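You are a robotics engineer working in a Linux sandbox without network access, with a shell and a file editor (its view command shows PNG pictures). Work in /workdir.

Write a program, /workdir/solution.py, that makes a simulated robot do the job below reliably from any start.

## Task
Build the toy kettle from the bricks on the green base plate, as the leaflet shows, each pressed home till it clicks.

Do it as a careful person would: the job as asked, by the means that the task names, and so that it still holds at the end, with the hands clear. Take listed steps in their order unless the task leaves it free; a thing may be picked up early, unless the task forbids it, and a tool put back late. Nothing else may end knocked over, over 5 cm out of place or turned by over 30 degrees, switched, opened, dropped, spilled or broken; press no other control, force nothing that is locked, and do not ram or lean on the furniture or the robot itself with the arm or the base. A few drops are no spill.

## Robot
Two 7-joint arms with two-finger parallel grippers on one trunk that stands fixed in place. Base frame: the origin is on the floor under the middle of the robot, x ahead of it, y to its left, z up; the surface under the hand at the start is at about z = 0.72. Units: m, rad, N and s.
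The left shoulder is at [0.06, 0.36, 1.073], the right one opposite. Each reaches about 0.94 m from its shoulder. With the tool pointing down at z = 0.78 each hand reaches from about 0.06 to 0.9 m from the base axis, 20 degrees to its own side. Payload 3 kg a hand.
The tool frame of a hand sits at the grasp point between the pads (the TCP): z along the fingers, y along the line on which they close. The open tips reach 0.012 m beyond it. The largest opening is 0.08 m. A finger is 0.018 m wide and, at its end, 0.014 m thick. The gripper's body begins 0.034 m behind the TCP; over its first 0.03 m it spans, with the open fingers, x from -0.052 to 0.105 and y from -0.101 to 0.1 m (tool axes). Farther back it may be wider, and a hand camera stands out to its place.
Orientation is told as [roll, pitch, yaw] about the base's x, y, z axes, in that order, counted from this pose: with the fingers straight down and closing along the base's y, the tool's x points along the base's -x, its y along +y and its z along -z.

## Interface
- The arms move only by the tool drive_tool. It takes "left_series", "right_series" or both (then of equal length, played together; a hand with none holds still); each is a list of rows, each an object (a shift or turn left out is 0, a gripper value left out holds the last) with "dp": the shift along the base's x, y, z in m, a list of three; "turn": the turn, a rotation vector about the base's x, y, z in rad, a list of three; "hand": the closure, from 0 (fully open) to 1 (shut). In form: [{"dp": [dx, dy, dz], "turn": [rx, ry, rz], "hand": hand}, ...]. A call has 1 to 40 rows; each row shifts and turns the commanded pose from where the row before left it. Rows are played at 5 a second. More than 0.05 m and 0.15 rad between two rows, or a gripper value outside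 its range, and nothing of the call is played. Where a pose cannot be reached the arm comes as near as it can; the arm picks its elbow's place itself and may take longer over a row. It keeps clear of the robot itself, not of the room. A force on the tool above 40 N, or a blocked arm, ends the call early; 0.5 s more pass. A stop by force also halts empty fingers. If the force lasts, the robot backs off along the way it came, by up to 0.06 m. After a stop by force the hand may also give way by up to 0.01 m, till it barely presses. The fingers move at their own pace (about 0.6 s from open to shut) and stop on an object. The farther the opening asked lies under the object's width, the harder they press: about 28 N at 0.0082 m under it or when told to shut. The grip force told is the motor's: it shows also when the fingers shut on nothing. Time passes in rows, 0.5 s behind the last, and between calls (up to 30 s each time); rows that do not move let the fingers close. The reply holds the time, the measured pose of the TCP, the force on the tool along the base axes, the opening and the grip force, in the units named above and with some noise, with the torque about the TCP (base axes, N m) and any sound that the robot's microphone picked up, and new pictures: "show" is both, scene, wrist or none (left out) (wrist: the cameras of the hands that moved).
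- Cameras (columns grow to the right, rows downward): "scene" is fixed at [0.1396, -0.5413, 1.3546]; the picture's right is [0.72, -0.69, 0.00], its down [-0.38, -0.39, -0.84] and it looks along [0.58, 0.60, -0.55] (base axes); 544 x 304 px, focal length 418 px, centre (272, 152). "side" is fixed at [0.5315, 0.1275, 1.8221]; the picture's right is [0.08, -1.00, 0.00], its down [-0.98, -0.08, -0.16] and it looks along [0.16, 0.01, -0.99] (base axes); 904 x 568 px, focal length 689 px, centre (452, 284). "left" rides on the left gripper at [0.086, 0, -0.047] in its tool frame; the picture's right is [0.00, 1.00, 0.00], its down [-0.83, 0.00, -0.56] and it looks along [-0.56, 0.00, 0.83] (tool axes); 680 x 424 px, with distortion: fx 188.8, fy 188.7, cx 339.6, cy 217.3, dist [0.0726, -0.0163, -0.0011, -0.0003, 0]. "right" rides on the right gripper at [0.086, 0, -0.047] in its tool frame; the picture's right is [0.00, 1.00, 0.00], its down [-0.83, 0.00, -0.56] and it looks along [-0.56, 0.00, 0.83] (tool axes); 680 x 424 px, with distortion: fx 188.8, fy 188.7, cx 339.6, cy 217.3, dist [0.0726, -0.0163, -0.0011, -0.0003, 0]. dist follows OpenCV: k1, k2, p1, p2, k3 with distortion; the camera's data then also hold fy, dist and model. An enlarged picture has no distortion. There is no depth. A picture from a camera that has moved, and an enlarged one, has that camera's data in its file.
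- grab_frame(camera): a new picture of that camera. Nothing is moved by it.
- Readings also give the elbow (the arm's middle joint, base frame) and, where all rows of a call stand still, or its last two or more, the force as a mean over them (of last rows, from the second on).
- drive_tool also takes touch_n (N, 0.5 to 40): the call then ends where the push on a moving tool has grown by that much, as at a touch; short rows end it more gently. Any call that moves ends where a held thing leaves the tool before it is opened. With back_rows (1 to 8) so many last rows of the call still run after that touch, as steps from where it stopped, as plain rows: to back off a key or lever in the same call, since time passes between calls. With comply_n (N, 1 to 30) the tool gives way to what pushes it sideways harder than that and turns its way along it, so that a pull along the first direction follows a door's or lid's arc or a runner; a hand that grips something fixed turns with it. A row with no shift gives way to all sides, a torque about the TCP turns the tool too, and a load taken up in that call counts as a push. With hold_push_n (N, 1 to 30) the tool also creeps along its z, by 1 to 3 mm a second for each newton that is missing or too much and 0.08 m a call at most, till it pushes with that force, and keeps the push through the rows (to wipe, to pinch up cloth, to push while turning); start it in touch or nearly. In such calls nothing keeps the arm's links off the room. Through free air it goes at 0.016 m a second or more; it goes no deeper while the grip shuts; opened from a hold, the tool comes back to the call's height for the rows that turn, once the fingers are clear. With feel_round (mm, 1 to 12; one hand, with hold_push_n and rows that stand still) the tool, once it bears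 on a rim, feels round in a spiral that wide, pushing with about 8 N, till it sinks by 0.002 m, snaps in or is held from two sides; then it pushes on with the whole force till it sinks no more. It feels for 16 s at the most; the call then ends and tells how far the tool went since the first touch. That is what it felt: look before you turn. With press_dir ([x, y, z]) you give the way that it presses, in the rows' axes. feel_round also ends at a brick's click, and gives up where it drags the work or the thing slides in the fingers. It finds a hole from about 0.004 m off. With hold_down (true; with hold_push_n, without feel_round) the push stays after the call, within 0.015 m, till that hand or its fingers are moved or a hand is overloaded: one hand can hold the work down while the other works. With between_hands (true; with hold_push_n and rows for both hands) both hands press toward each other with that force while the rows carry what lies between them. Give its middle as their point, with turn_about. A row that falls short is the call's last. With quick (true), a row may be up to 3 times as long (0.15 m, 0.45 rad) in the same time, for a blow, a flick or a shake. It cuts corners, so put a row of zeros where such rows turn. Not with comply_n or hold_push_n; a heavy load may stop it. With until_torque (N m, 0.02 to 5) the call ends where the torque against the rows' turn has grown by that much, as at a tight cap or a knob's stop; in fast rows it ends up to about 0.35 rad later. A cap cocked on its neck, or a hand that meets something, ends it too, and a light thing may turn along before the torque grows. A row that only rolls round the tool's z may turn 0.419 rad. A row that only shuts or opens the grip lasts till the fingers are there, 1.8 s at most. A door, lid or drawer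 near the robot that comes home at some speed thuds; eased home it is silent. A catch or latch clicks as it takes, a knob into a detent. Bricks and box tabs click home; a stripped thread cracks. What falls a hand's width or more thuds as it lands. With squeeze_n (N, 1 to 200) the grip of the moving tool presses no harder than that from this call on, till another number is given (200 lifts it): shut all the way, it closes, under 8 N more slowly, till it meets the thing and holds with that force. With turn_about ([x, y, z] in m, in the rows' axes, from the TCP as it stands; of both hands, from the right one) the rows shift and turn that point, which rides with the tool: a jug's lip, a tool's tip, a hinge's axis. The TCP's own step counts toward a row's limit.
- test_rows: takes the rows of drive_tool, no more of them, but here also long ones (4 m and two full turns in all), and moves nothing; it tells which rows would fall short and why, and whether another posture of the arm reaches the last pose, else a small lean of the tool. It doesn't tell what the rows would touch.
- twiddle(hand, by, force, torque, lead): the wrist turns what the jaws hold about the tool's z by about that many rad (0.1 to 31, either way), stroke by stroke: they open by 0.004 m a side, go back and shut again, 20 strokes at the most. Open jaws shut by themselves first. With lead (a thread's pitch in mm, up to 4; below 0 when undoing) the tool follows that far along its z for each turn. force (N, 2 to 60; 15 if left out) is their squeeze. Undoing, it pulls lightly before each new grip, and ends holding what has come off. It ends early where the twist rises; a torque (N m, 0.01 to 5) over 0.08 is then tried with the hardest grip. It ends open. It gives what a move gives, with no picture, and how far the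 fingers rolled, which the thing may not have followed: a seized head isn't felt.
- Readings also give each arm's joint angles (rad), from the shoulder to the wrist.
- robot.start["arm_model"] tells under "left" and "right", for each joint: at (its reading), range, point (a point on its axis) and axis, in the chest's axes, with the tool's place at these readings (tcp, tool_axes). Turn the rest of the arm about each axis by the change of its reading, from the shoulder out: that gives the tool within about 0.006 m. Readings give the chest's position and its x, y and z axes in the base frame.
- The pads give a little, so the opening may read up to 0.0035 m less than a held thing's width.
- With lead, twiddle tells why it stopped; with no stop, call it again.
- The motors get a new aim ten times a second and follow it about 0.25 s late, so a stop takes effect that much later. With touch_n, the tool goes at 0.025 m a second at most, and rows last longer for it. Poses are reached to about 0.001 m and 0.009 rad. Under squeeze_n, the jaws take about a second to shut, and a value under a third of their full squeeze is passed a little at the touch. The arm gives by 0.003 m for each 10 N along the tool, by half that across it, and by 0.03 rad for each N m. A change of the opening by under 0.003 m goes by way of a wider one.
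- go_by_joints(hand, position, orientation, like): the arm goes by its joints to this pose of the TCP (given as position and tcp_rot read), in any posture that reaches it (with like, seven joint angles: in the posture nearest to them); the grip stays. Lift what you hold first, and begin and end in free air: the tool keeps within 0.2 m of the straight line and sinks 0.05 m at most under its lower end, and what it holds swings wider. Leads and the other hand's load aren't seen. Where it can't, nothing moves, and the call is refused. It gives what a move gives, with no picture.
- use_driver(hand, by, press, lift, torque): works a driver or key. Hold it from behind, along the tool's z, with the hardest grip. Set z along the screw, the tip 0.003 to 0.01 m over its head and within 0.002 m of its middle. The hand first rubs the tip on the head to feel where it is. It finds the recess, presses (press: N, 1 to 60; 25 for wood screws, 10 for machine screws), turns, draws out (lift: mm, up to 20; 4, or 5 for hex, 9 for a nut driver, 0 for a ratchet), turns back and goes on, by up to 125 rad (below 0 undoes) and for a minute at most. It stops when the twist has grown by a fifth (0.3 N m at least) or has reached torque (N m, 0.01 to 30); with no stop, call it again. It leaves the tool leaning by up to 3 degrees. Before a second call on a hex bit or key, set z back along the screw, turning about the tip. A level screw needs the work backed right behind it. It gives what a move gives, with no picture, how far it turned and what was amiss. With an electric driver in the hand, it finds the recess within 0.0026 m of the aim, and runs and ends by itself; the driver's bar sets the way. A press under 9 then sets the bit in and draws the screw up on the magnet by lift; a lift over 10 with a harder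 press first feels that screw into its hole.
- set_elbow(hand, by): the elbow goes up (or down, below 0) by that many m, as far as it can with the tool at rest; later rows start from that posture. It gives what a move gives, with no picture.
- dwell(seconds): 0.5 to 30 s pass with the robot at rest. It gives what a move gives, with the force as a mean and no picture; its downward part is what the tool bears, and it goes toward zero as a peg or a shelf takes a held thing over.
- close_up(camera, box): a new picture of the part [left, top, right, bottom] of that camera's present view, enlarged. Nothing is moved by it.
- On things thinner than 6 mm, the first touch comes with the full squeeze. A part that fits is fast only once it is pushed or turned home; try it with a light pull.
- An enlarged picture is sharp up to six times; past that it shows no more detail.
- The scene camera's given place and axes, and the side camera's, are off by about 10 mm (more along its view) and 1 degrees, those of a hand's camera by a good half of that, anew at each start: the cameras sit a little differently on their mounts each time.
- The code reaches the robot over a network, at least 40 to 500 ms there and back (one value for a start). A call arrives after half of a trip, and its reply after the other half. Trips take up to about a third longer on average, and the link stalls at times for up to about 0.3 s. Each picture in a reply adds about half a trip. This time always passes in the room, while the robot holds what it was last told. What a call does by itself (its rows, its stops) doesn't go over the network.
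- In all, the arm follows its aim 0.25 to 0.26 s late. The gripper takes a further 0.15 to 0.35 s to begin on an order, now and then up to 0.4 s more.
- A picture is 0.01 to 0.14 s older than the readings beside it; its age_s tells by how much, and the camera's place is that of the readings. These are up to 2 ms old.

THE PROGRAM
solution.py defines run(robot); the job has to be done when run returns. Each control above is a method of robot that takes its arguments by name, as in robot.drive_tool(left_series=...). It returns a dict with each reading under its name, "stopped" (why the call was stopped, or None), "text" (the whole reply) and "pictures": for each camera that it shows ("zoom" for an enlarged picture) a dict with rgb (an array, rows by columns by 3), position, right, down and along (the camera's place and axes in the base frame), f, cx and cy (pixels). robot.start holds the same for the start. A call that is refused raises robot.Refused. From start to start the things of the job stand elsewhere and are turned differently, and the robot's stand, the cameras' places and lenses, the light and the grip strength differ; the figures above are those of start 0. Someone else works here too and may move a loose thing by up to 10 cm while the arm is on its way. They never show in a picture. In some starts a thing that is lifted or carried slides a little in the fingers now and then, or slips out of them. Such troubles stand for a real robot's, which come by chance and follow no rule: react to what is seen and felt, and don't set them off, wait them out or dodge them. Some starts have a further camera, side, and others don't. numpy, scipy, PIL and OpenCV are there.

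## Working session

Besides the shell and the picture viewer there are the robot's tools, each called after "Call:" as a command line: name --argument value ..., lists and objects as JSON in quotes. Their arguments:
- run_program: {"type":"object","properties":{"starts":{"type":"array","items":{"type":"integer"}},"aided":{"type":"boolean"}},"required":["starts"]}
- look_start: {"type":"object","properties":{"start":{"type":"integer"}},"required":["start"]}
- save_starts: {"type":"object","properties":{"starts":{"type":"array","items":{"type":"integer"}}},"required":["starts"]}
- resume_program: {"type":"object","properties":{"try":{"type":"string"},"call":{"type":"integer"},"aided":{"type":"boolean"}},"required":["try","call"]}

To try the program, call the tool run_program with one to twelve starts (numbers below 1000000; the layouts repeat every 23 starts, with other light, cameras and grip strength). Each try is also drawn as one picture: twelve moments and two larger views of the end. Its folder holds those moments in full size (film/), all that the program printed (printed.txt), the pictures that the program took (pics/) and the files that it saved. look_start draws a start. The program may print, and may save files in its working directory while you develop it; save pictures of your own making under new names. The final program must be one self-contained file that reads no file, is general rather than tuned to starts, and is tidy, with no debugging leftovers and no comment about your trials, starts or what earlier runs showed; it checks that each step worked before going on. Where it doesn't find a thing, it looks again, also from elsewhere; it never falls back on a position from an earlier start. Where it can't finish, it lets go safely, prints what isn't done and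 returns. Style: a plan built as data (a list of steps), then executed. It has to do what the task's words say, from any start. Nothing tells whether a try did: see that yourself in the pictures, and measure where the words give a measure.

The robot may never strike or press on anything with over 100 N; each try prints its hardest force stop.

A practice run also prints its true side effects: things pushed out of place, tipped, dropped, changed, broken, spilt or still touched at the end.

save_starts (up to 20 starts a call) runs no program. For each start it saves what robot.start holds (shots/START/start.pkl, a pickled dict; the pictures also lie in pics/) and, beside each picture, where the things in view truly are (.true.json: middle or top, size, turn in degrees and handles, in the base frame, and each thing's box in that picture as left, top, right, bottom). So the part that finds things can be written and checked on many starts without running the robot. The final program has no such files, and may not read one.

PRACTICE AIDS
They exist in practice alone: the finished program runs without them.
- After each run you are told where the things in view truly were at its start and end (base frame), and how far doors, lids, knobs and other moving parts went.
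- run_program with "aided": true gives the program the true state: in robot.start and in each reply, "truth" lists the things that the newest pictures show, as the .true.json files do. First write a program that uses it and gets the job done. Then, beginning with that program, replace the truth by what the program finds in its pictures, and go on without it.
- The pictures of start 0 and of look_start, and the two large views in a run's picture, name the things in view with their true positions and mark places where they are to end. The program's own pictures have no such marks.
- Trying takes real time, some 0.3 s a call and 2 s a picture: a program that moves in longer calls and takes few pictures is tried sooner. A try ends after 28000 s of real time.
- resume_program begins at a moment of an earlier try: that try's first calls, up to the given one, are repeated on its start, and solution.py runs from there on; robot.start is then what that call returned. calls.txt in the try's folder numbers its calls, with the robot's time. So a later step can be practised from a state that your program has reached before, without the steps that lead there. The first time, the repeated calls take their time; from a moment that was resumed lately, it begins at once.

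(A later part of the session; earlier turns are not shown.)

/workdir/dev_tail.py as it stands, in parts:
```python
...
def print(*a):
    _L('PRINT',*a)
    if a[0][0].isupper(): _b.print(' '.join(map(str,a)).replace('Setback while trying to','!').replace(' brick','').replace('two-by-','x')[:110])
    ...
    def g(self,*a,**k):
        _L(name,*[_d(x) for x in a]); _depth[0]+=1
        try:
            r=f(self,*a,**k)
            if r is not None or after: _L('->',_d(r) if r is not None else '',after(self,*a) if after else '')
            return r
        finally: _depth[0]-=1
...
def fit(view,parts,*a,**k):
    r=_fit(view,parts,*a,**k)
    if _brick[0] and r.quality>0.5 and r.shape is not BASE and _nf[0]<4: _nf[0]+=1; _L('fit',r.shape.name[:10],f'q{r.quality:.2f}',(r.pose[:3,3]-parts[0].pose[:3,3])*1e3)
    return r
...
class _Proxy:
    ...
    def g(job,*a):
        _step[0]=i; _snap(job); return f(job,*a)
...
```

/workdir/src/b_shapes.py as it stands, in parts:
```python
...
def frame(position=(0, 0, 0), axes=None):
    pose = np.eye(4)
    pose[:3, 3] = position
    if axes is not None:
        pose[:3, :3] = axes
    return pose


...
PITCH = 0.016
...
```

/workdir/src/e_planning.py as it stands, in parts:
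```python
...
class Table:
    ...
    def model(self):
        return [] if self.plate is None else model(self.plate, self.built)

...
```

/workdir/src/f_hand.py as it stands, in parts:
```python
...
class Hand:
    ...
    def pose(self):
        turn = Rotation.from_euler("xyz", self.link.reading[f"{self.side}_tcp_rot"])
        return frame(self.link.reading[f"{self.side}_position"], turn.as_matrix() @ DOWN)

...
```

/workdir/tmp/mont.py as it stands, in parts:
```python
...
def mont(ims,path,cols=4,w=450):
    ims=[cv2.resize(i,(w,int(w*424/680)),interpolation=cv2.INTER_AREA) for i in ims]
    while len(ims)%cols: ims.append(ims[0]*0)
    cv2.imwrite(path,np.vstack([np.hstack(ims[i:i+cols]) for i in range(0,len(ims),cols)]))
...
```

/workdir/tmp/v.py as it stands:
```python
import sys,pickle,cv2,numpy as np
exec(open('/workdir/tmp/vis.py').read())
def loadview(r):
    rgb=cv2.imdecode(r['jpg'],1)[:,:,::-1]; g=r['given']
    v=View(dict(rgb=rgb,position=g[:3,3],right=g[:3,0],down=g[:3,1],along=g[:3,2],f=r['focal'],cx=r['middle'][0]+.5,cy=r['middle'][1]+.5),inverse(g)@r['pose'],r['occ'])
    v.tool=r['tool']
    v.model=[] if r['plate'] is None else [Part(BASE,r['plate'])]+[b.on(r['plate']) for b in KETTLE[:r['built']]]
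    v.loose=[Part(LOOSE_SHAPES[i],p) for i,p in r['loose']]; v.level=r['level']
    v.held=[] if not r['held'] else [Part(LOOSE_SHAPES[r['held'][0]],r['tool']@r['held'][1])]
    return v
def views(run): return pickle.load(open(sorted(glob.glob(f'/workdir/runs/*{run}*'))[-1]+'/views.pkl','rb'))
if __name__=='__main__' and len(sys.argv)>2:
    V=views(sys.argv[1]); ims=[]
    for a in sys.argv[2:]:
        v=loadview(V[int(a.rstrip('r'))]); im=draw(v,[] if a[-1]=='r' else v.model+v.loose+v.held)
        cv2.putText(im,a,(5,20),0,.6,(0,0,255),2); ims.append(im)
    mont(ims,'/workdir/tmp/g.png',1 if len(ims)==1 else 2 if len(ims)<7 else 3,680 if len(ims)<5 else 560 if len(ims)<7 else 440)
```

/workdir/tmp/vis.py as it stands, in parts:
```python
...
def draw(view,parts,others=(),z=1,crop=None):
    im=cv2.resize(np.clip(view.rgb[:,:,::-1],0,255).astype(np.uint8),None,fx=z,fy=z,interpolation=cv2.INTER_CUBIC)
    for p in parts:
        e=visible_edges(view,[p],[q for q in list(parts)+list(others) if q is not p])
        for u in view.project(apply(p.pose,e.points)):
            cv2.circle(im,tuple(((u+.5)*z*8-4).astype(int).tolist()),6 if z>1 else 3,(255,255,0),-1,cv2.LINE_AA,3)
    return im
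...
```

Call:
run_program --starts '[52,53,54,55,56,57,58,59,60,61,62,63]'

```text
start 52: the program ran to its end; ended at 706 s after 372 calls; force stops 2, the hardest at 40 N; side effects: none; picture: runs/026_start52/film.png
truly, at the start (base frame, m): green base plate middle [0.808, 0.105, 0.725], turned -63.0 degrees; red two-by-six brick middle [0.763, -0.285, 0.732], turned -53.0 degrees; red two-by-eight brick middle [0.775, 0.331, 0.732], turned -91.0 degrees; white two-by-two brick middle [0.749, -0.136, 0.732], turned 115.0 degrees; red two-by-two sloped brick middle [0.88, 0.332, 0.732], turned -89.0 degrees; red two-by-two sloped brick middle [0.91, 0.262, 0.732], turned 90.0 degrees; red two-by-two sloped brick middle [0.724, 0.388, 0.732], turned -72.0 degrees; yellow two-by-two building plate middle [0.682, -0.128, 0.725], turned -83.0 degrees; blue one-by-two brick middle [0.686, 0.238, 0.732], turned 84.0 degrees; blue one-by-two brick middle [0.752, 0.459, 0.732], turned 110.0 degrees; blue two-by-four arch brick middle [0.724, -0.04, 0.732], turned -85.0 degrees; yellow two-by-two building plate middle [0.646, 0.305, 0.725], turned 76.0 degrees
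truly, at the end (base frame, m): green base plate middle [0.808, 0.105, 0.725], turned -65.0 degrees; red two-by-six brick middle [0.801, 0.119, 0.738], turned -65.0 degrees; red two-by-eight brick middle [0.808, 0.105, 0.757], turned -65.0 degrees; white two-by-two brick middle [0.801, 0.119, 0.777], turned 115.0 degrees; red two-by-two sloped brick middle [0.828, 0.062, 0.777], turned 115.0 degrees; red two-by-two sloped brick middle [0.787, 0.148, 0.776], turned 115.0 degrees; red two-by-two sloped brick middle [0.814, 0.091, 0.776], turned -65.0 degrees; yellow two-by-two building plate middle [0.835, 0.047, 0.789], turned -64.0 degrees; blue one-by-two brick middle [0.79, 0.141, 0.796], turned 25.0 degrees; blue one-by-two brick middle [0.811, 0.098, 0.796], turned 25.0 degrees; blue two-by-four arch brick middle [0.801, 0.119, 0.815], turned -65.0 degrees; yellow two-by-two building plate middle [0.801, 0.12, 0.789], turned 25.0 degrees
! set the red sloped at column 6: the part slipped out of the fingers
! set the red sloped at column 6: the part slipped out of the fingers
The kettle is built.

start 53: the program ran to its end; ended at 566 s after 315 calls; force stops 2, the hardest at 40 N; side effects: none; picture: runs/026_start53/film.png
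truly, at the start (base frame, m): green base plate middle [0.732, 0.085, 0.725], turned -77.0 degrees; red two-by-six brick middle [0.774, -0.22, 0.732], turned -85.0 degrees; red two-by-eight brick middle [0.765, 0.283, 0.732], turned -98.0 degrees; white two-by-two brick middle [0.832, -0.106, 0.732], turned 72.0 degrees; red two-by-two sloped brick middle [0.848, 0.436, 0.732], turned -63.0 degrees; red two-by-two sloped brick middle [0.837, 0.254, 0.732], turned 73.0 degrees; red two-by-two sloped brick middle [0.735, 0.403, 0.732], turned -94.0 degrees; yellow two-by-two building plate middle [0.624, -0.106, 0.725], turned -115.0 degrees; blue one-by-two brick middle [0.66, 0.342, 0.732], turned 77.0 degrees; blue one-by-two brick middle [0.699, 0.464, 0.732], turned 100.0 degrees; blue two-by-four arch brick middle [0.757, -0.09, 0.732], turned -74.0 degrees; yellow two-by-two building plate middle [0.681, 0.265, 0.725], turned 74.0 degrees
truly, at the end (base frame, m): green base plate middle [0.722, 0.092, 0.725], turned -76.0 degrees; red two-by-six brick middle [0.718, 0.108, 0.738], turned -76.0 degrees; red two-by-eight brick middle [0.722, 0.092, 0.757], turned -76.0 degrees; white two-by-two brick middle [0.718, 0.108, 0.776], turned 14.0 degrees; red two-by-two sloped brick middle [0.726, 0.077, 0.776], turned -76.0 degrees; red two-by-two sloped brick middle [0.711, 0.139, 0.777], turned 104.0 degrees; red two-by-two sloped brick middle [0.734, 0.046, 0.776], turned 104.0 degrees; yellow two-by-two building plate middle [0.718, 0.108, 0.789], turned -76.0 degrees; blue one-by-two brick middle [0.713, 0.131, 0.796], turned 14.0 degrees; blue one-by-two brick middle [0.724, 0.084, 0.796], turned 14.0 degrees; blue two-by-four arch brick middle [0.718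, 0.108, 0.815], turned -76.0 degrees; yellow two-by-two building plate middle [0.738, 0.03, 0.789], turned 15.0 degrees
! bring the parts and the plate within reach: the blue arch is not where it was
The kettle is built.

start 54: the program ran to its end; ended at 635 s after 347 calls; force stops 0; side effects: none; picture: runs/026_start54/film.png
truly, at the start (base frame, m): green base plate middle [0.77, 0.049, 0.725], turned -75.0 degrees; red two-by-six brick middle [0.834, -0.204, 0.732], turned -116.0 degrees; red two-by-eight brick middle [0.756, 0.359, 0.732], turned -67.0 degrees; white two-by-two brick middle [0.866, -0.11, 0.732], turned 54.0 degrees; red two-by-two sloped brick middle [0.907, 0.397, 0.732], turned -106.0 degrees; red two-by-two sloped brick middle [0.841, 0.288, 0.732], turned 124.0 degrees; red two-by-two sloped brick middle [0.846, 0.373, 0.732], turned -98.0 degrees; yellow two-by-two building plate middle [0.628, -0.116, 0.725], turned -69.0 degrees; blue one-by-two brick middle [0.634, 0.348, 0.732], turned 107.0 degrees; blue one-by-two brick middle [0.718, 0.461, 0.732], turned 72.0 degrees; blue two-by-four arch brick middle [0.656, -0.028, 0.732], turned -102.0 degrees; yellow two-by-two building plate middle [0.694, 0.258, 0.725], turned 98.0 degrees
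truly, at the end (base frame, m): green base plate middle [0.771, 0.05, 0.725], turned -73.0 degrees; red two-by-six brick middle [0.766, 0.065, 0.738], turned -73.0 degrees; red two-by-eight brick middle [0.771, 0.05, 0.757], turned -74.0 degrees; white two-by-two brick middle [0.766, 0.065, 0.776], turned 16.0 degrees; red two-by-two sloped brick middle [0.775, 0.034, 0.776], turned -74.0 degrees; red two-by-two sloped brick middle [0.757, 0.096, 0.776], turned 106.0 degrees; red two-by-two sloped brick middle [0.784, 0.004, 0.776], turned 106.0 degrees; yellow two-by-two building plate middle [0.766, 0.065, 0.789], turned -74.0 degrees; blue one-by-two brick middle [0.773, 0.042, 0.796], turned 16.0 degrees; blue one-by-two brick middle [0.759, 0.088, 0.796], turned 16.0 degrees; blue two-by-four arch brick middle [0.766, 0.065, 0.815], turned -74.0 degrees; yellow two-by-two building plate middle [0.789, -0.012, 0.789], turned 107.0 degrees
The kettle is built.

start 55: the program ran to its end; ended at 386 s after 211 calls; force stops 0; side effects: none; picture: runs/026_start55/film.png
truly, at the start (base frame, m): green base plate middle [0.752, 0.068, 0.725], turned -70.0 degrees; red two-by-six brick middle [0.772, -0.282, 0.732], turned -85.0 degrees; red two-by-eight brick middle [0.757, 0.321, 0.732], turned -79.0 degrees; white two-by-two brick middle [0.785, -0.064, 0.732], turned 107.0 degrees; red two-by-two sloped brick middle [0.838, 0.483, 0.732], turned -87.0 degrees; red two-by-two sloped brick middle [0.769, 0.208, 0.732], turned 113.0 degrees; red two-by-two sloped brick middle [0.824, 0.356, 0.732], turned -116.0 degrees; yellow two-by-two building plate middle [0.706, -0.135, 0.725], turned -114.0 degrees; blue one-by-two brick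 middle [0.638, 0.276, 0.732], turned 110.0 degrees; blue one-by-two brick middle [0.669, 0.41, 0.732], turned 108.0 degrees; blue two-by-four arch brick middle [0.771, -0.137, 0.732], turned -81.0 degrees; yellow two-by-two building plate middle [0.692, 0.248, 0.725], turned 93.0 degrees
truly, at the end (base frame, m): green base plate middle [0.722, 0.08, 0.725], turned -70.0 degrees; red two-by-six brick middle [0.676, 0.321, 0.736], turned -9.0 degrees; red two-by-eight brick middle [0.757, 0.321, 0.732], turned -79.0 degrees; white two-by-two brick middle [0.688, -0.045, 0.732], turned 113.0 degrees; red two-by-two sloped brick middle [0.838, 0.483, 0.732], turned -87.0 degrees; red two-by-two sloped brick middle [0.769, 0.208, 0.732], turned 113.0 degrees; red two-by-two sloped brick middle [0.809, 0.391, 0.732], turned -90.0 degrees; yellow two-by-two building plate middle [0.677, -0.105, 0.725], turned -112.0 degrees; blue one-by-two brick middle [0.637, 0.276, 0.732], turned 110.0 degrees; blue one-by-two brick middle [0.669, 0.41, 0.732], turned 108.0 degrees; blue two-by-four arch brick middle [0.629, -0.166, 0.732], turned -67.0 degrees; yellow two-by-two building plate middle [0.701, 0.239, 0.725], turned 90.0 degrees
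! set the red xsix at column 2: the model is not where it was
! set the red xsix at column 2: the model cannot be made out
! set the red xsix at column 2: the model cannot be made out
! set the red xsix at column 2: the model cannot be made out
! set the red xsix at column 2: the model cannot be made out
! set the red xsix at column 2: the model cannot be made out
Not done: set the red xsix at column 2; set the red xeight at column 2; set the white xtwo at column 4; set th

start 56: the program ran to its end; ended at 601 s after 350 calls; force stops 2, the hardest at 40 N; side effects: none; picture: runs/026_start56/film.png
truly, at the start (base frame, m): green base plate middle [0.798, 0.08, 0.725], turned -59.0 degrees; red two-by-six brick middle [0.68, -0.256, 0.732], turned -63.0 degrees; red two-by-eight brick middle [0.757, 0.267, 0.732], turned -82.0 degrees; white two-by-two brick middle [0.782, -0.112, 0.732], turned 78.0 degrees; red two-by-two sloped brick middle [0.859, 0.461, 0.732], turned -85.0 degrees; red two-by-two sloped brick middle [0.845, 0.27, 0.732], turned 75.0 degrees; red two-by-two sloped brick middle [0.748, 0.411, 0.732], turned -98.0 degrees; yellow two-by-two building plate middle [0.731, -0.051, 0.725], turned -110.0 degrees; blue one-by-two brick middle [0.675, 0.387, 0.732], turned 59.0 degrees; blue one-by-two brick middle [0.763, 0.501, 0.732], turned 100.0 degrees; blue two-by-four arch brick middle [0.64, -0.036, 0.732], turned -107.0 degrees; yellow two-by-two building plate middle [0.674, 0.218, 0.725], turned 116.0 degrees
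truly, at the end (base frame, m): green base plate middle [0.798, 0.081, 0.725], turned -55.0 degrees; red two-by-six brick middle [0.789, 0.094, 0.738], turned -55.0 degrees; red two-by-eight brick middle [0.798, 0.081, 0.757], turned -55.0 degrees; white two-by-two brick middle [0.789, 0.094, 0.776], turned 35.0 degrees; red two-by-two sloped brick middle [0.807, 0.068, 0.776], turned -55.0 degrees; red two-by-two sloped brick middle [0.77, 0.121, 0.776], turned 125.0 degrees; red two-by-two sloped brick middle [0.825, 0.042, 0.777], turned 125.0 degrees; yellow two-by-two building plate middle [0.835, 0.029, 0.789], turned 125.0 degrees; blue one-by-two brick middle [0.775, 0.114, 0.796], turned 35.0 degrees; blue one-by-two brick middle [0.802, 0.075, 0.796], turned 35.0 degrees; blue two-by-four arch brick middle [0.789, 0.094, 0.815], turned -55.0 degrees; yellow two-by-two building plate middle [0.788, 0.094, 0.789], turned 125.0 degrees
The kettle is built.

start 57: the program ran to its end; ended at 712 s after 386 calls; force stops 0; side effects: none; picture: runs/026_start57/film.png
truly, at the start (base frame, m): green base plate middle [0.782, 0.086, 0.725], turned -70.0 degrees; red two-by-six brick middle [0.802, -0.246, 0.732], turned -91.0 degrees; red two-by-eight brick middle [0.735, 0.398, 0.732], turned -91.0 degrees; white two-by-two brick middle [0.848, -0.103, 0.732], turned 96.0 degrees; red two-by-two sloped brick middle [0.925, 0.392, 0.732], turned -59.0 degrees; red two-by-two sloped brick middle [0.801, 0.245, 0.732], turned 103.0 degrees; red two-by-two sloped brick middle [0.81, 0.404, 0.732], turned -112.0 degrees; yellow two-by-two building plate middle [0.696, -0.141, 0.725], turned -81.0 degrees; blue one-by-two brick middle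 [0.676, 0.348, 0.732], turned 120.0 degrees; blue one-by-two brick middle [0.657, 0.441, 0.732], turned 122.0 degrees; blue two-by-four arch brick middle [0.757, -0.09, 0.732], turned -105.0 degrees; yellow two-by-two building plate middle [0.727, 0.284, 0.725], turned 126.0 degrees
truly, at the end (base frame, m): green base plate middle [0.783, 0.087, 0.725], turned -69.0 degrees; red two-by-six brick middle [0.777, 0.102, 0.738], turned -69.0 degrees; red two-by-eight brick middle [0.783, 0.087, 0.757], turned -69.0 degrees; white two-by-two brick middle [0.777, 0.102, 0.776], turned 111.0 degrees; red two-by-two sloped brick middle [0.8, 0.042, 0.776], turned 111.0 degrees; red two-by-two sloped brick middle [0.765, 0.132, 0.776], turned 111.0 degrees; red two-by-two sloped brick middle [0.789, 0.072, 0.776], turned -69.0 degrees; yellow two-by-two building plate middle [0.806, 0.027, 0.789], turned -69.0 degrees; blue one-by-two brick middle [0.786, 0.08, 0.796], turned 21.0 degrees; blue one-by-two brick middle [0.768, 0.124, 0.796], turned 21.0 degrees; blue two-by-four arch brick middle [0.777, 0.102, 0.815], turned -69.0 degrees; yellow two-by-two building plate middle [0.777, 0.102, 0.789], turned 111.0 degrees
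! bring the parts and the plate within reach: the part slipped out of the fingers
The kettle is built.

start 58: the program ran to its end; ended at 917 s after 670 calls; force stops 0; side effects: none; picture: runs/026_start58/film.png
truly, at the start (base frame, m): green base plate middle [0.819, 0.113, 0.725], turned -85.0 degrees; red two-by-six brick middle [0.668, -0.258, 0.732], turned -81.0 degrees; red two-by-eight brick middle [0.885, 0.329, 0.732], turned -95.0 degrees; white two-by-two brick middle [0.794, -0.031, 0.732], turned 68.0 degrees; red two-by-two sloped brick middle [0.772, 0.435, 0.732], turned -96.0 degrees; red two-by-two sloped brick middle [0.725, 0.217, 0.732], turned 53.0 degrees; red two-by-two sloped brick middle [0.783, 0.355, 0.732], turned -99.0 degrees; yellow two-by-two building plate middle [0.718, -0.151, 0.725], turned -94.0 degrees; blue one-by-two brick middle [0.686, 0.373, 0.732], turned 56.0 degrees; blue one-by-two brick middle [0.644, 0.364, 0.732], turned 77.0 degrees; blue two-by-four arch brick middle [0.718, 0.006, 0.732], turned -99.0 degrees; yellow two-by-two building plate middle [0.641, 0.183, 0.725], turned 118.0 degrees
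truly, at the end (base frame, m): green base plate middle [0.819, 0.113, 0.725], turned -85.0 degrees; red two-by-six brick middle [0.628, -0.166, 0.732], turned -90.0 degrees; red two-by-eight brick middle [0.807, 0.485, 0.738], turned -20.0 degrees; white two-by-two brick middle [0.735, -0.015, 0.732], turned 112.0 degrees; red two-by-two sloped brick middle [0.779, 0.52, 0.732], turned -110.0 degrees; red two-by-two sloped brick middle [0.725, 0.27, 0.732], turned 67.0 degrees; red two-by-two sloped brick middle [0.768, 0.344, 0.732], turned -103.0 degrees; yellow two-by-two building plate middle [0.688, -0.09, 0.725], turned -67.0 degrees; blue one-by-two brick middle [0.686, 0.373, 0.732], turned 56.0 degrees; blue one-by-two brick middle [0.644, 0.364, 0.732], turned 77.0 degrees; blue two-by-four arch brick middle [0.665, 0.001, 0.732], turned -90.0 degrees; yellow two-by-two building plate middle [0.641, 0.183, 0.725], turned 118.0 degrees
! bring the parts and the plate within reach: the red xeight is not where it was laid
! bring the parts and the plate within reach: some loose parts are nowhere to be seen
! bring the parts and the plate within reach: some loose parts are nowhere to be seen
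! bring the parts and the plate within reach: some loose parts are nowhere to be seen
! bring the parts and the plate within reach: some loose parts are nowhere to be seen
! bring the parts and the plate within reach: some loose parts are nowhere to be seen
Not done: bring the parts and the plate within reach; set the red xsix at column 2; set the red xeight at colu

start 59: the program ran to its end; ended at 626 s after 445 calls; force stops 0; side effects: none; picture: runs/026_start59/film.png
truly, at the start (base frame, m): green base plate middle [0.76, 0.098, 0.725], turned -108.0 degrees; red two-by-six brick middle [0.847, -0.264, 0.732], turned -95.0 degrees; red two-by-eight brick middle [0.751, 0.424, 0.732], turned -69.0 degrees; white two-by-two brick middle [0.853, -0.042, 0.732], turned 60.0 degrees; red two-by-two sloped brick middle [0.893, 0.35, 0.732], turned -52.0 degrees; red two-by-two sloped brick middle [0.756, 0.223, 0.732], turned 77.0 degrees; red two-by-two sloped brick middle [0.811, 0.268, 0.732], turned -73.0 degrees; yellow two-by-two building plate middle [0.639, -0.121, 0.725], turned -109.0 degrees; blue one-by-two brick middle [0.614, 0.363, 0.732], turned 92.0 degrees; blue one-by-two brick middle [0.641, 0.413, 0.732], turned 114.0 degrees; blue two-by-four arch brick middle [0.752, -0.104, 0.732], turned -99.0 degrees; yellow two-by-two building plate middle [0.715, 0.309, 0.725], turned 110.0 degrees
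truly, at the end (base frame, m): green base plate middle [0.76, 0.098, 0.725], turned -108.0 degrees; red two-by-six brick middle [0.628, -0.015, 0.732], turned -90.0 degrees; red two-by-eight brick middle [0.751, 0.424, 0.732], turned -69.0 degrees; white two-by-two brick middle [0.757, 0.022, 0.742], turned 67.0 degrees; red two-by-two sloped brick middle [0.893, 0.35, 0.732], turned -52.0 degrees; red two-by-two sloped brick middle [0.756, 0.223, 0.732], turned 77.0 degrees; red two-by-two sloped brick middle [0.811, 0.268, 0.732], turned -73.0 degrees; yellow two-by-two building plate middle [0.639, -0.121, 0.725], turned -109.0 degrees; blue one-by-two brick middle [0.614, 0.363, 0.732], turned 92.0 degrees; blue one-by-two brick middle [0.641, 0.413, 0.732], turned 114.0 degrees; blue two-by-four arch brick middle [0.701, -0.076, 0.732], turned -67.0 degrees; yellow two-by-two building plate middle [0.715, 0.309, 0.725], turned 110.0 degrees
! bring the parts and the plate within reach: the part slipped out of the fingers
! bring the parts and the plate within reach: some loose parts are nowhere to be seen
! bring the parts and the plate within reach: the white xtwo is not where it was
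! bring the parts and the plate within reach: some loose parts are nowhere to be seen
! bring the parts and the plate within reach: the white xtwo is not where it was
! bring the parts and the plate within reach: some loose parts are nowhere to be seen
Not done: bring the parts and the plate within reach; set the red xsix at column 2; set the red xeight at colu

start 60: the program ran to its end; ended at 616 s after 335 calls; force stops 2, the hardest at 40 N; side effects: none; picture: runs/026_start60/film.png
truly, at the start (base frame, m): green base plate middle [0.756, 0.113, 0.725], turned -96.0 degrees; red two-by-six brick middle [0.73, -0.283, 0.732], turned -91.0 degrees; red two-by-eight brick middle [0.765, 0.415, 0.732], turned -96.0 degrees; white two-by-two brick middle [0.799, -0.119, 0.732], turned 69.0 degrees; red two-by-two sloped brick middle [0.88, 0.409, 0.732], turned -100.0 degrees; red two-by-two sloped brick middle [0.763, 0.229, 0.732], turned 94.0 degrees; red two-by-two sloped brick middle [0.83, 0.295, 0.732], turned -125.0 degrees; yellow two-by-two building plate middle [0.648, -0.097, 0.725], turned -100.0 degrees; blue one-by-two brick middle [0.662, 0.342, 0.732], turned 72.0 degrees; blue one-by-two brick middle [0.616, 0.36, 0.732], turned 114.0 degrees; blue two-by-four arch brick middle [0.752, -0.046, 0.732], turned -85.0 degrees; yellow two-by-two building plate middle [0.626, 0.194, 0.725], turned 63.0 degrees
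truly, at the end (base frame, m): green base plate middle [0.747, 0.114, 0.725], turned -97.0 degrees; red two-by-six brick middle [0.749, 0.13, 0.738], turned -97.0 degrees; red two-by-eight brick middle [0.747, 0.114, 0.757], turned -97.0 degrees; white two-by-two brick middle [0.749, 0.13, 0.777], turned 83.0 degrees; red two-by-two sloped brick middle [0.745, 0.098, 0.777], turned -97.0 degrees; red two-by-two sloped brick middle [0.753, 0.161, 0.777], turned 83.0 degrees; red two-by-two sloped brick middle [0.741, 0.066, 0.777], turned 83.0 degrees; yellow two-by-two building plate middle [0.749, 0.13, 0.789], turned -97.0 degrees; blue one-by-two brick middle [0.752, 0.153, 0.796], turned -7.0 degrees; blue one-by-two brick middle [0.746, 0.106, 0.796], turned -7.0 degrees; blue two-by-four arch brick middle [0.749, 0.129, 0.815], turned 83.0 degrees; yellow two-by-two building plate middle [0.739, 0.05, 0.789], turned -7.0 degrees
The kettle is built.

start 61: the program ran to its end; ended at 839 s after 383 calls; force stops 0; side effects: none; picture: runs/026_start61/film.png
truly, at the start (base frame, m): green base plate middle [0.78, 0.089, 0.725], turned -88.0 degrees; red two-by-six brick middle [0.773, -0.243, 0.732], turned -82.0 degrees; red two-by-eight brick middle [0.768, 0.368, 0.732], turned -87.0 degrees; white two-by-two brick middle [0.864, -0.034, 0.732], turned 81.0 degrees; red two-by-two sloped brick middle [0.849, 0.436, 0.732], turned -87.0 degrees; red two-by-two sloped brick middle [0.913, 0.279, 0.732], turned 115.0 degrees; red two-by-two sloped brick middle [0.794, 0.269, 0.732], turned -73.0 degrees; yellow two-by-two building plate middle [0.63, 0.008, 0.725], turned -106.0 degrees; blue one-by-two brick middle [0.642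, 0.366, 0.732], turned 105.0 degrees; blue one-by-two brick middle [0.67, 0.421, 0.732], turned 96.0 degrees; blue two-by-four arch brick middle [0.751, -0.119, 0.732], turned -77.0 degrees; yellow two-by-two building plate middle [0.665, 0.295, 0.725], turned 83.0 degrees
truly, at the end (base frame, m): green base plate middle [0.753, 0.095, 0.725], turned -85.0 degrees; red two-by-six brick middle [0.751, 0.111, 0.738], turned -85.0 degrees; red two-by-eight brick middle [0.753, 0.095, 0.757], turned -85.0 degrees; white two-by-two brick middle [0.751, 0.111, 0.776], turned 5.0 degrees; red two-by-two sloped brick middle [0.757, 0.048, 0.776], turned 95.0 degrees; red two-by-two sloped brick middle [0.749, 0.143, 0.776], turned 95.0 degrees; red two-by-two sloped brick middle [0.754, 0.079, 0.777], turned -85.0 degrees; yellow two-by-two building plate middle [0.751, 0.111, 0.789], turned -85.0 degrees; blue one-by-two brick middle [0.753, 0.087, 0.796], turned 5.0 degrees; blue one-by-two brick middle [0.749, 0.135, 0.796], turned 4.0 degrees; blue two-by-four arch brick middle [0.751, 0.111, 0.815], turned -85.0 degrees; yellow two-by-two building plate middle [0.758, 0.032, 0.789], turned 5.0 degrees
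The kettle is built.

start 62: the program ran to its end; ended at 933 s after 737 calls; force stops 0; side effects: none; picture: runs/026_start62/film.png
truly, at the start (base frame, m): green base plate middle [0.769, 0.077, 0.725], turned -104.0 degrees; red two-by-six brick middle [0.739, -0.258, 0.732], turned -101.0 degrees; red two-by-eight brick middle [0.733, 0.406, 0.732], turned -97.0 degrees; white two-by-two brick middle [0.838, -0.125, 0.732], turned 106.0 degrees; red two-by-two sloped brick middle [0.879, 0.426, 0.732], turned -114.0 degrees; red two-by-two sloped brick middle [0.807, 0.213, 0.732], turned 100.0 degrees; red two-by-two sloped brick middle [0.796, 0.336, 0.732], turned -122.0 degrees; yellow two-by-two building plate middle [0.64, -0.035, 0.725], turned -85.0 degrees; blue one-by-two brick middle [0.745, 0.292, 0.732], turned 102.0 degrees; blue one-by-two brick middle [0.663, 0.47, 0.732], turned 91.0 degrees; blue two-by-four arch brick middle [0.768, -0.087, 0.732], turned -92.0 degrees; yellow two-by-two building plate middle [0.634, 0.182, 0.725], turned 67.0 degrees
truly, at the end (base frame, m): green base plate middle [0.769, 0.077, 0.725], turned -104.0 degrees; red two-by-six brick middle [0.775, 0.096, 0.742], turned -104.0 degrees; red two-by-eight brick middle [0.733, 0.406, 0.732], turned -97.0 degrees; white two-by-two brick middle [0.712, -0.044, 0.732], turned 112.0 degrees; red two-by-two sloped brick middle [0.808, 0.419, 0.732], turned -113.0 degrees; red two-by-two sloped brick middle [0.796, 0.212, 0.732], turned 90.0 degrees; red two-by-two sloped brick middle [0.796, 0.336, 0.732], turned -122.0 degrees; yellow two-by-two building plate middle [0.64, -0.035, 0.725], turned -85.0 degrees; blue one-by-two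 brick middle [0.745, 0.292, 0.732], turned 102.0 degrees; blue one-by-two brick middle [0.663, 0.47, 0.732], turned 91.0 degrees; blue two-by-four arch brick middle [0.637, 0.046, 0.732], turned -135.0 degrees; yellow two-by-two building plate middle [0.634, 0.182, 0.725], turned 67.0 degrees
! bring the parts and the plate within reach: the red xsix is not where it was
! set the red xsix at column 2: the part slipped out of the fingers
! set the red xsix at column 2: some loose parts are nowhere to be seen
! set the red xsix at column 2: some loose parts are nowhere to be seen
! set the red xsix at column 2: some loose parts are nowhere to be seen
! set the red xsix at column 2: some loose parts are nowhere to be seen
! set the red xsix at column 2: some loose parts are nowhere to be seen
Not done: set the red xsix at column 2; set the red xeight at column 2; set the white xtwo at column 4; set th

start 63: the program ran to its end; ended at 658 s after 348 calls; force stops 0; side effects: none; picture: runs/026_start63/film.png
truly, at the start (base frame, m): green base plate middle [0.77, 0.098, 0.725], turned -74.0 degrees; red two-by-six brick middle [0.741, -0.255, 0.732], turned -88.0 degrees; red two-by-eight brick middle [0.75, 0.427, 0.732], turned -66.0 degrees; white two-by-two brick middle [0.817, -0.145, 0.732], turned 73.0 degrees; red two-by-two sloped brick middle [0.885, 0.398, 0.732], turned -115.0 degrees; red two-by-two sloped brick middle [0.835, 0.222, 0.732], turned 97.0 degrees; red two-by-two sloped brick middle [0.837, 0.299, 0.732], turned -81.0 degrees; yellow two-by-two building plate middle [0.696, -0.041, 0.725], turned -91.0 degrees; blue one-by-two brick middle [0.745, 0.261, 0.732], turned 93.0 degrees; blue one-by-two brick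 middle [0.632, 0.339, 0.732], turned 74.0 degrees; blue two-by-four arch brick middle [0.752, -0.132, 0.732], turned -96.0 degrees; yellow two-by-two building plate middle [0.758, 0.315, 0.725], turned 71.0 degrees
truly, at the end (base frame, m): green base plate middle [0.771, 0.098, 0.725], turned -73.0 degrees; red two-by-six brick middle [0.766, 0.113, 0.738], turned -73.0 degrees; red two-by-eight brick middle [0.771, 0.098, 0.757], turned -73.0 degrees; white two-by-two brick middle [0.766, 0.113, 0.777], turned 107.0 degrees; red two-by-two sloped brick middle [0.785, 0.052, 0.776], turned 107.0 degrees; red two-by-two sloped brick middle [0.757, 0.144, 0.776], turned 107.0 degrees; red two-by-two sloped brick middle [0.776, 0.083, 0.776], turned -73.0 degrees; yellow two-by-two building plate middle [0.766, 0.113, 0.789], turned -73.0 degrees; blue one-by-two brick middle [0.773, 0.09, 0.796], turned 17.0 degrees; blue one-by-two brick middle [0.759, 0.136, 0.796], turned 17.0 degrees; blue two-by-four arch brick middle [0.766, 0.113, 0.815], turned -73.0 degrees; yellow two-by-two building plate middle [0.79, 0.037, 0.789], turned 17.0 degrees
The kettle is built.
```

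```bash
cd /workdir; rm -rf src_v2; cp -r src src_v2
for s in 52 53 54 56 57 60 61 63; do echo "== $s $(tail -1 runs/026_start$s/log.txt)"; W=150 ./L 026_start$s | grep -E "PRINT (seat|home)" | sed -E 's/^#[0-9]+ PRINT //; s/ brick| plate//; s/two-by-|one-by-|red |blue //g; s/True/T/; s/False/F/; s/seat //' | tr '\n' ';'; echo; done
echo; for s in 52 53 54 55 56 57 58 59 60 61 62 63; do echo -n "$s model q: "; grep "PRINT model" runs/026_start$s/log.txt | awk '{print $NF}' | sort -n | awk '{a[NR]=$1} END{print a[1],a[2],a[int(NR/2)],a[NR]}' | tr '\n' ' '; echo -n " stands: "; grep "PRINT stands" runs/026_start$s/log.txt | sed -E 's/.* (0\.[0-9]+) \[.*/\1/' | sort -n | head -3 | tr '\n' ' '; echo; done
```

```text
== 52  705.4 #372 END real 1007 cpu 71
six F 3.13;home six T 1.3;eight F 3.06;home eight T 0.9;white two T -0.36;sloped T -0.44;sloped T 0.06;yellow two T 0.01;sloped T -0.31;two T -0.27;two T -0.13;yellow two T -0.24;arch T 0.18;
== 53  565.9 #315 END real 838 cpu 55
six F 3.33;home six T 0.16;eight F 3.38;home eight T 0.26;white two T 0.02;sloped T -0.0;sloped T -0.06;yellow two F 4.03;yellow two T -0.17;sloped T -0.16;two T 0.08;two T -0.17;yellow two T -0.08;arch T 0.24;
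== 54  634.7 #347 END real 957 cpu 68
six F 3.24;home six T 0.52;eight F 3.39;home eight T 0.42;white two T 0.19;sloped T -0.13;sloped T -0.38;yellow two T -0.1;sloped T -0.07;two T -0.35;two F 4.11;two T -0.32;yellow two T -0.36;arch T -0.14;
== 56  601.3 #350 END real 909 cpu 65
six F 3.27;home six T -0.07;eight F 3.5;home eight T -0.27;white two T 0.08;sloped T 0.42;sloped T -0.04;yellow two T -0.15;sloped T -0.1;two T -0.44;two T 0.15;yellow two T -0.21;arch T -0.05;
== 57  711.9 #386 END real 1054 cpu 66
six F 3.18;home six T -0.34;eight F 3.14;home eight F 2.46;home eight F 0.46;home eight F -0.04;home eight T -0.24;white two T -0.15;sloped T -0.06;sloped T -0.17;yellow two T -0.17;sloped T -0.42;two T -0.09;two T -0.22;yellow two T -0.1;arch T -0.02;
== 60  615.6 #335 END real 953 cpu 54
six F 3.13;home six T 0.33;eight F 4.25;eight F 2.06;home eight T 0.23;white two T 0.01;sloped T 3.32;sloped T 0.12;yellow two F 4.1;yellow two T -0.28;sloped F 3.56;sloped T -0.36;two T 0.13;two T -0.27;yellow two T -0.51;arch T 0.08;
== 61  839.2 #383 END real 1172 cpu 73
six F 2.75;home six T -0.1;eight F 2.72;home eight T -0.1;white two T -0.42;sloped T -0.2;sloped T 0.08;yellow two T -0.37;sloped T -0.37;two F 3.86;two T -0.51;two T -0.34;yellow two F 3.16;yellow two T -0.83;arch T -0.35;
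== 63  657.7 #348 END real 935 cpu 66
six F 3.08;home six T 0.56;eight F 3.2;home eight T 0.46;white two T 0.03;sloped T 0.07;sloped T 0.1;yellow two T -0.37;sloped T -0.11;two T 0.04;two T -0.01;yellow two T -0.41;arch T 0.18;

52 model q: 0.75 0.8 0.85 0.96  stands: 0.7 0.7 0.82 
53 model q: 0.78 0.79 0.84 0.91  stands: 0.73 0.75 0.76 
54 model q: 0.71 0.77 0.83 0.94  stands: 0.72 0.74 0.81 
55 model q: 0.81 0.85 0.81 0.91  stands: 
56 model q: 0.74 0.77 0.85 0.95  stands: 0.67 0.72 0.79 
57 model q: 0.74 0.77 0.86 0.96  stands: 0.69 0.71 0.79 
58 model q: 0.87 0.87 0.88 0.89  stands: 
59 model q: 0.82 0.82 0.83 0.86  stands: 
60 model q: 0.79 0.8 0.85 0.96  stands: 0.71 0.8 0.83 
61 model q: 0.82 0.82 0.86 0.97  stands: 0.74 0.75 0.85 
62 model q: 0.7 0.7 0.71 0.84  stands: 
63 model q: 0.75 0.81 0.87 0.96  stands: 0.72 0.73 0.84 
```

```bash
cd /workdir && for s in 52 57 59 62; do echo == $s; W=210 ./L 026_start$s | grep -B3 "slipped" | grep -v PRINT | sed -E 's/err \[[^]]*\] \[[^]]*\] //' ; done; for s in 52 53 56 60; do W=330 ./L 026_start$s | grep -E "40 N|exceed" | sed -E 's/err \[[^]]*\] \[[^]]*\] //'| head -2; done
```

```text
== 52
#218 . l 2 [712.3 389. 734.3] F [-0.1, -0.8, 0.5] o30.9 stops so far: 2, the hardest at 40 N
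#218 seat <red sloped bri c5>
#219 . l 22 [722.8 309.9 783.8] F [-0.8, -1.9, 0.2] o0.2 rel [-190.79 57.26 4.7] rot [0.14 0.09 -25.51] stops so far: 2, the hardest at 40 N stopped in row 8 (left 
--
#232 . l 2 [712.3 386.9 734.3] F [-0.7, -0.6, 0.8] o30.9 stops so far: 2, the hardest at 40 N
#232 seat <red sloped bri c5>
#233 . l 23 [683.1 270.8 790.7] F [-0.2, -2.1, 0.5] o0.0 rel [-174.2 5.07 11.59] rot [0.11 -0.17 0.06] stops so far: 2, the hardest at 40 N stopped in row 15 (left h
== 57
#85 . r 2 [847.5 -104. 738.5] F [0.0, -0.4, -0.2] o30.9 
#85 lay right [664. 15. 720.04] 22.5
#86 . r 14 [794.2 -67.6 774.] F [-0.2, 1.0, 0.3] o0.0 stopped in row 7 (right hand): the held thing left the tool
== 59
#72 . r 2 [852.4 -42. 738.5] F [-0.4, -0.7, -0.1] o32.4 
#72 lay right [652. 90. 719.9] 67.5
#73 . r 15 [679.2 73.4 772.6] F [-1.2, 0.6, 1.1] o0.0 stopped in row 13 (right hand): the held thing left the tool
== 62
#138 . l 2 [652.5 -132.7 740.] F [0.3, 0.0, -0.3] o30.8 
#138 seat <red two-by-six c1>
#139 . l 16 [773.4 93.8 776.7] F [-0.3, 0.4, -0.4] o0.0 rel [-0.49 0.85 30.31] rot [0.23 -0.29 0.05]
#150 . l 16 [733.4 141.4 762.4] F [0.3, -0.9, 1.7] o14.0 heard: click stops so far: 1, the hardest at 40 N stopped in row 16 (left hand): the force on the tool passed its limit at 40 N (the readings are from after the stop)
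#151 . l 3 [734.3 142.8 773.8] F [-0.2, 0.0, -1.0] o0.2 stops so far: 1, the hardest at 40 N
#123 . l 4 [729.9 100.7 762.1] F [1.3, -0.9, 0.2] o1.1 heard: click stops so far: 1, the hardest at 40 N stopped in row 4 (left hand): the force on the tool passed its limit at 40 N (the readings are from after the stop)
#124 . l 3 [729.5 100.4 773.] F [0.5, 0.4, -0.4] o0.0 stops so far: 1, the hardest at 40 N
#155 . l 4 [720. 117.4 762.3] F [1.0, -0.7, 0.7] o5.8 heard: click stops so far: 1, the hardest at 40 N stopped in row 4 (left hand): the force on the tool passed its limit at 40 N (the readings are from after the stop)
#156 . l 3 [719.2 118.4 773.5] F [-0.6, 0.1, 0.4] o0.0 stops so far: 1, the hardest at 40 N
#115 . l 4 [757.4 128.7 762.1] F [0.7, 0.1, 2.2] o0.4 heard: click stops so far: 1, the hardest at 40 N stopped in row 3 (left hand): the force on the tool passed its limit at 40 N (the readings are from after the stop)
#116 . l 3 [758.9 128.4 773.8] F [-0.9, 0.0, 0.1] o0.4 stops so far: 1, the hardest at 40 N
```

```bash
cd /workdir && W=170 ./L 026_start55 | grep -n -E "slide_plate|PRINT Set" | head -3; W=170 ./L 026_start55 | awk '/slide_plate/{f=1} f' | head -62 | grep -v "fit "
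```

```text
204:#116 slide_plate [722.28 80.22 719.86] -69.7
241:#132 PRINT Setback while trying to set the red two-by-six brick at column 2: the model is not where it was
263:#145 PRINT Setback while trying to set the red two-by-six brick at column 2: the model cannot be made out
#116 slide_plate [722.28 80.22 719.86] -69.7
#117 . l 19 [752.2 68.3 797.4] err [0.44 0.53 -0.46] [-0.15 0.07 0.22] F [-0.6, 0.2, -0.7] o65.9 
#118 look left v42 f440
#118 measure_model []
#118 PRINT model 0.91
#118 -> [751.7 68.04 719.86] -69.7
#119 . l 4 [752. 67.5 751.] err [0.3 -0.54 0.14] [-0.15 0.07 0.07] F [0.7, 0.0, 0.8] o65.9 
#120 . l 7 {'touch_n': 3.0} [751.9 68.5 742.9] err [0.2 0.46 6.04] [-0.04 0.11 0.07] F [0.4, -0.1, 0.6] o65.8 stopped in row 5 (left hand): TOUCH; the commanded pose now 
#121 . l 8 [722.4 81. 742.8] err [-0.02 0.05 2.9] [0.08 -0.21 -0.11] F [0.4, 1.3, 4.3] o65.8 
#122 . l 4 [721.1 81.1 795.4] err [-1.32 0.15 0.5] [0.08 -0.21 -0.] F [-0.8, 0.3, 0.5] o65.9 
#122 refind_model
#123 . l 16 [704.9 127. 876.8] err [-0.28 -0.15 0.55] [-0.27 -0.1 -0.12] F [1.0, -0.4, -0.6] o65.9 
#124 look left v43 f377
#125 look left v44 f621
#125 measure_model []
#125 PRINT model 0.81
#125 -> [721.83 80.11 719.86] -69.9
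#125 -> [-0. -0. 0.] 
#125 SNAP 125 step 4
#125 build <red two-by-six c1>
#125 SNAP 125 step 4
#125 take left <red two-by-six [630.06 -15. 719.88] 90.0 q0.89> <grip c0.0 [0. 0. 19.4] sw[0. -0. 0.] y180 o42>
#126 . l 7 [631.3 -14.2 793.3] err [1.24 0.8 -0.98] [0.22 0.29 -0.08] F [-0.7, -0.6, 1.1] o42.1 
#126 inspect left .. 0.0350
#127 look left v45 f360
#127 -> [<red two-by-six [630.09 -15.7 719.8] 90.0 q0.85>] 
#128 . l 3 [629.8 -15.8 766.] err [-0.29 -0.1 -0.66] [0.17 -0.29 -0.05] F [0.9, -0.6, -0.3] o42.1 
#129 . l 7 {'touch_n': 5.0} [629.8 -15.9 739.4] err [-0.29 -0.2 0.14] [-0.29 -0.23 -0.05] F [0.5, 0.2, 0.9] o42.1 
#130 . l 2 [629.9 -15.9 739.5] err [-0.19 -0.2 0.24] [-0.29 -0.23 -0.05] F [-0.6, 0.1, -0.4] o30.3 
#130 seat <red two-by-six c1>
#131 . l 11 [716.6 94.2 774.6] err [0.2 -0.74 0.5] [0.08 -0.22 -0.19] F [0.0, -0.6, 0.0] o30.3 rel [0.77 0.01 28.7] rot [0.23 -0. -0.19]
#131 aim_at_studs <red two-by-six c1>
#132 look left v46 f313
#132 measure_model [<red two-by-six [716.94 94.29 754.53] -70.1 q0.89>]
#132 PRINT model 0.85
#132 PRINT Setback while trying to set the red two-by-six brick at column 2: the model is not where it was
#132 recover
#133 . l 5 [716.5 94.7 829.8] err [0.1 -0.24 0.7] [-0.07 -0.15 0.27] F [-1.3, 0.1, -0.6] o30.3 
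#133 refind_model
#134 . l 5 [705.4 127.2 876.5] err [0.62 0.87 0.25] [-0.15 0.07 0.27] F [-0.2, -0.1, -0.8] o30.3 
#135 look left v47 f377
#135 sight_plate
#136 . l 13 [678.3 300.7 969.5] err [-1.7 0.7 -0.36] [-0.11 -0.29 0.11] F [-0.4, -0.2, -0.2] o30.3 
#137 look left v48 f288
#137 -> <green base pla [721.61 77.88 716.86] 110.0 q0.59> 
#138 . l 13 [704.9 123.7 873.5] err [0.26 -0.48 0.25] [0.05 0.2 0.1] F [-0.4, 0.1, -0.7] o30.3 
#139 look left v49 f377
#139 sight_plate
#140 . l 13 [680.3 299.8 969.9] err [0.3 -0.2 0.04] [0. 0.4 -0.17] F [0.8, 0.3, 0.4] o30.3 
#141 look left v50 f290
#141 -> <green base pla [722.51 78.29 717.48] 110.1 q0.59> 
#142 . l 13 [705.1 123.9 874.4] err [-0.34 -0.65 0.53] [-0.07 -0.15 0.22] F [0.3, -0.6, -1.2] o30.3 
#143 look left v51 f377
#143 sight_plate
#144 . l 13 [680.1 299.9 969.4] err [0.1 -0.1 -0.46] [0.23 -0.17 -0.52] F [-0.1, -0.2, -0.6] o30.3 
#145 look left v52 f286
#145 -> <green base pla [722.38 77.98 717.47] 110.1 q0.59> 
#145 PRINT Setback while trying to set the red two-by-six brick at column 2: the model cannot be made out
#145 recover
#145 refind_model
```

```bash
cd /workdir && W=200 ./L 026_start58 | grep -B32 -m1 "PRINT Set" | sed -E 's/err \[[^]]*\] \[[^]]*\] //'
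```

```text
#110 . l 2 [678.1 0.3 735.1] F [-0.5, 0.9, -0.7] o63.2 
#110 lay left [664. 0. 719.53] 90.0
#111 . l 6 [665.4 0.4 769.] F [-0.7, 0.3, -0.7] o63.2 
#111 inspect left .. 0.0200
#112 look left v40 f643
#112 -> [] 
#113 . l 13 {'touch_n': 3.0} [664.4 -0.2 734.9] F [0.0, 0.2, 0.0] o63.2 stopped in row 13 (left hand): TOUCH; the commanded pose now lies on the row's line, as far
#114 . l 2 [664.9 0.7 735.] F [0.0, 0.1, -0.6] o73.0 
#115 . l 4 [663.2 1.2 791.1] F [0.3, -0.5, -0.1] o73.0 
#115 inspect left .. 0.0350
#116 look left v41 f528
#116 -> [<blue arch bric [664.25 1.26 719.56] 90.5 q0.87>] 
#116 SNAP 116 step 3
#116 take left <red two-by-eig [884.89 330.42 719.53] 85.2 q0.86> <grip c6.0 [0. 0. 25.27] sw[-18. 0. 0.] y180 o48>
#117 . l 18 [886.1 329.1 799.] F [0.7, 0.5, -0.6] o46.9 
#117 inspect left .. 0.0350
#118 look left v42 f299
#118 -> [<red two-by-eig [884.86 329.16 719.57] 85.2 q0.90>] 
#119 . l 3 [885.7 329.9 772.2] F [-0.7, 0.1, 0.5] o46.9 
#120 . l 7 {'touch_n': 5.0} [885.1 329.8 746.1] F [0.1, 1.1, 0.3] o46.9 
#121 . l 2 [885.1 329.6 746.1] F [0.5, -0.5, -0.2] o30.2 
#121 lay left [808. 495. 719.53] 157.5
#122 . l 27 [807.5 495.8 770.3] F [-0.2, -0.6, 3.0] o29.9 
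#122 inspect left .. 0.0200
#123 look left v43 f327
#123 -> [] 
#124 . l 13 {'touch_n': 3.0} [807.5 495.8 770.] F [-0.6, 0.3, -0.1] o29.8 stopped in row 2 (left hand): TOUCH; the commanded pose now lies on the row's line, a
#125 . l 2 [807.3 494.9 769.8] F [0.3, 0.4, 0.0] o39.9 
#126 . l 4 [808. 494.7 825.8] F [0.2, -0.5, 0.1] o39.9 
#126 inspect left .. 0.0350
#127 look left v44 f356
#127 -> [] 
#127 PRINT Setback while trying to bring the parts and the plate within reach: the red two-by-eight brick is not where it was laid
```

```bash
cd /workdir && python - <<'E'
import sys; sys.argv=sys.argv[:1]
exec(open('/workdir/tmp/v.py').read())
A=views('026_start55'); B=views('026_start58')
ims=[]
for V,i in ((A,46),(A,47),(B,42),(B,43),(B,44),(A,len(A)-1)):
    v=loadview(V[i]); ims.append(draw(v,v.model+v.loose+v.held if i in(46,42,43) else []))
mont(ims,'tmp/g.png',2,640)
v=loadview(A[46]); s=fit(v,v.model,v.held,reach=.004); print(s.quality,[fit(v,model(s.pose@frame([x,y,0]),[]),v.held).quality for x,y in ((PITCH,0),(-PITCH,0),(0,PITCH),(0,-PITCH))])
E
```

```text
0.8565769791603088 [0.6932632327079773, 0.8758679032325745, 0.4939650297164917, 0.4788271486759186]
```

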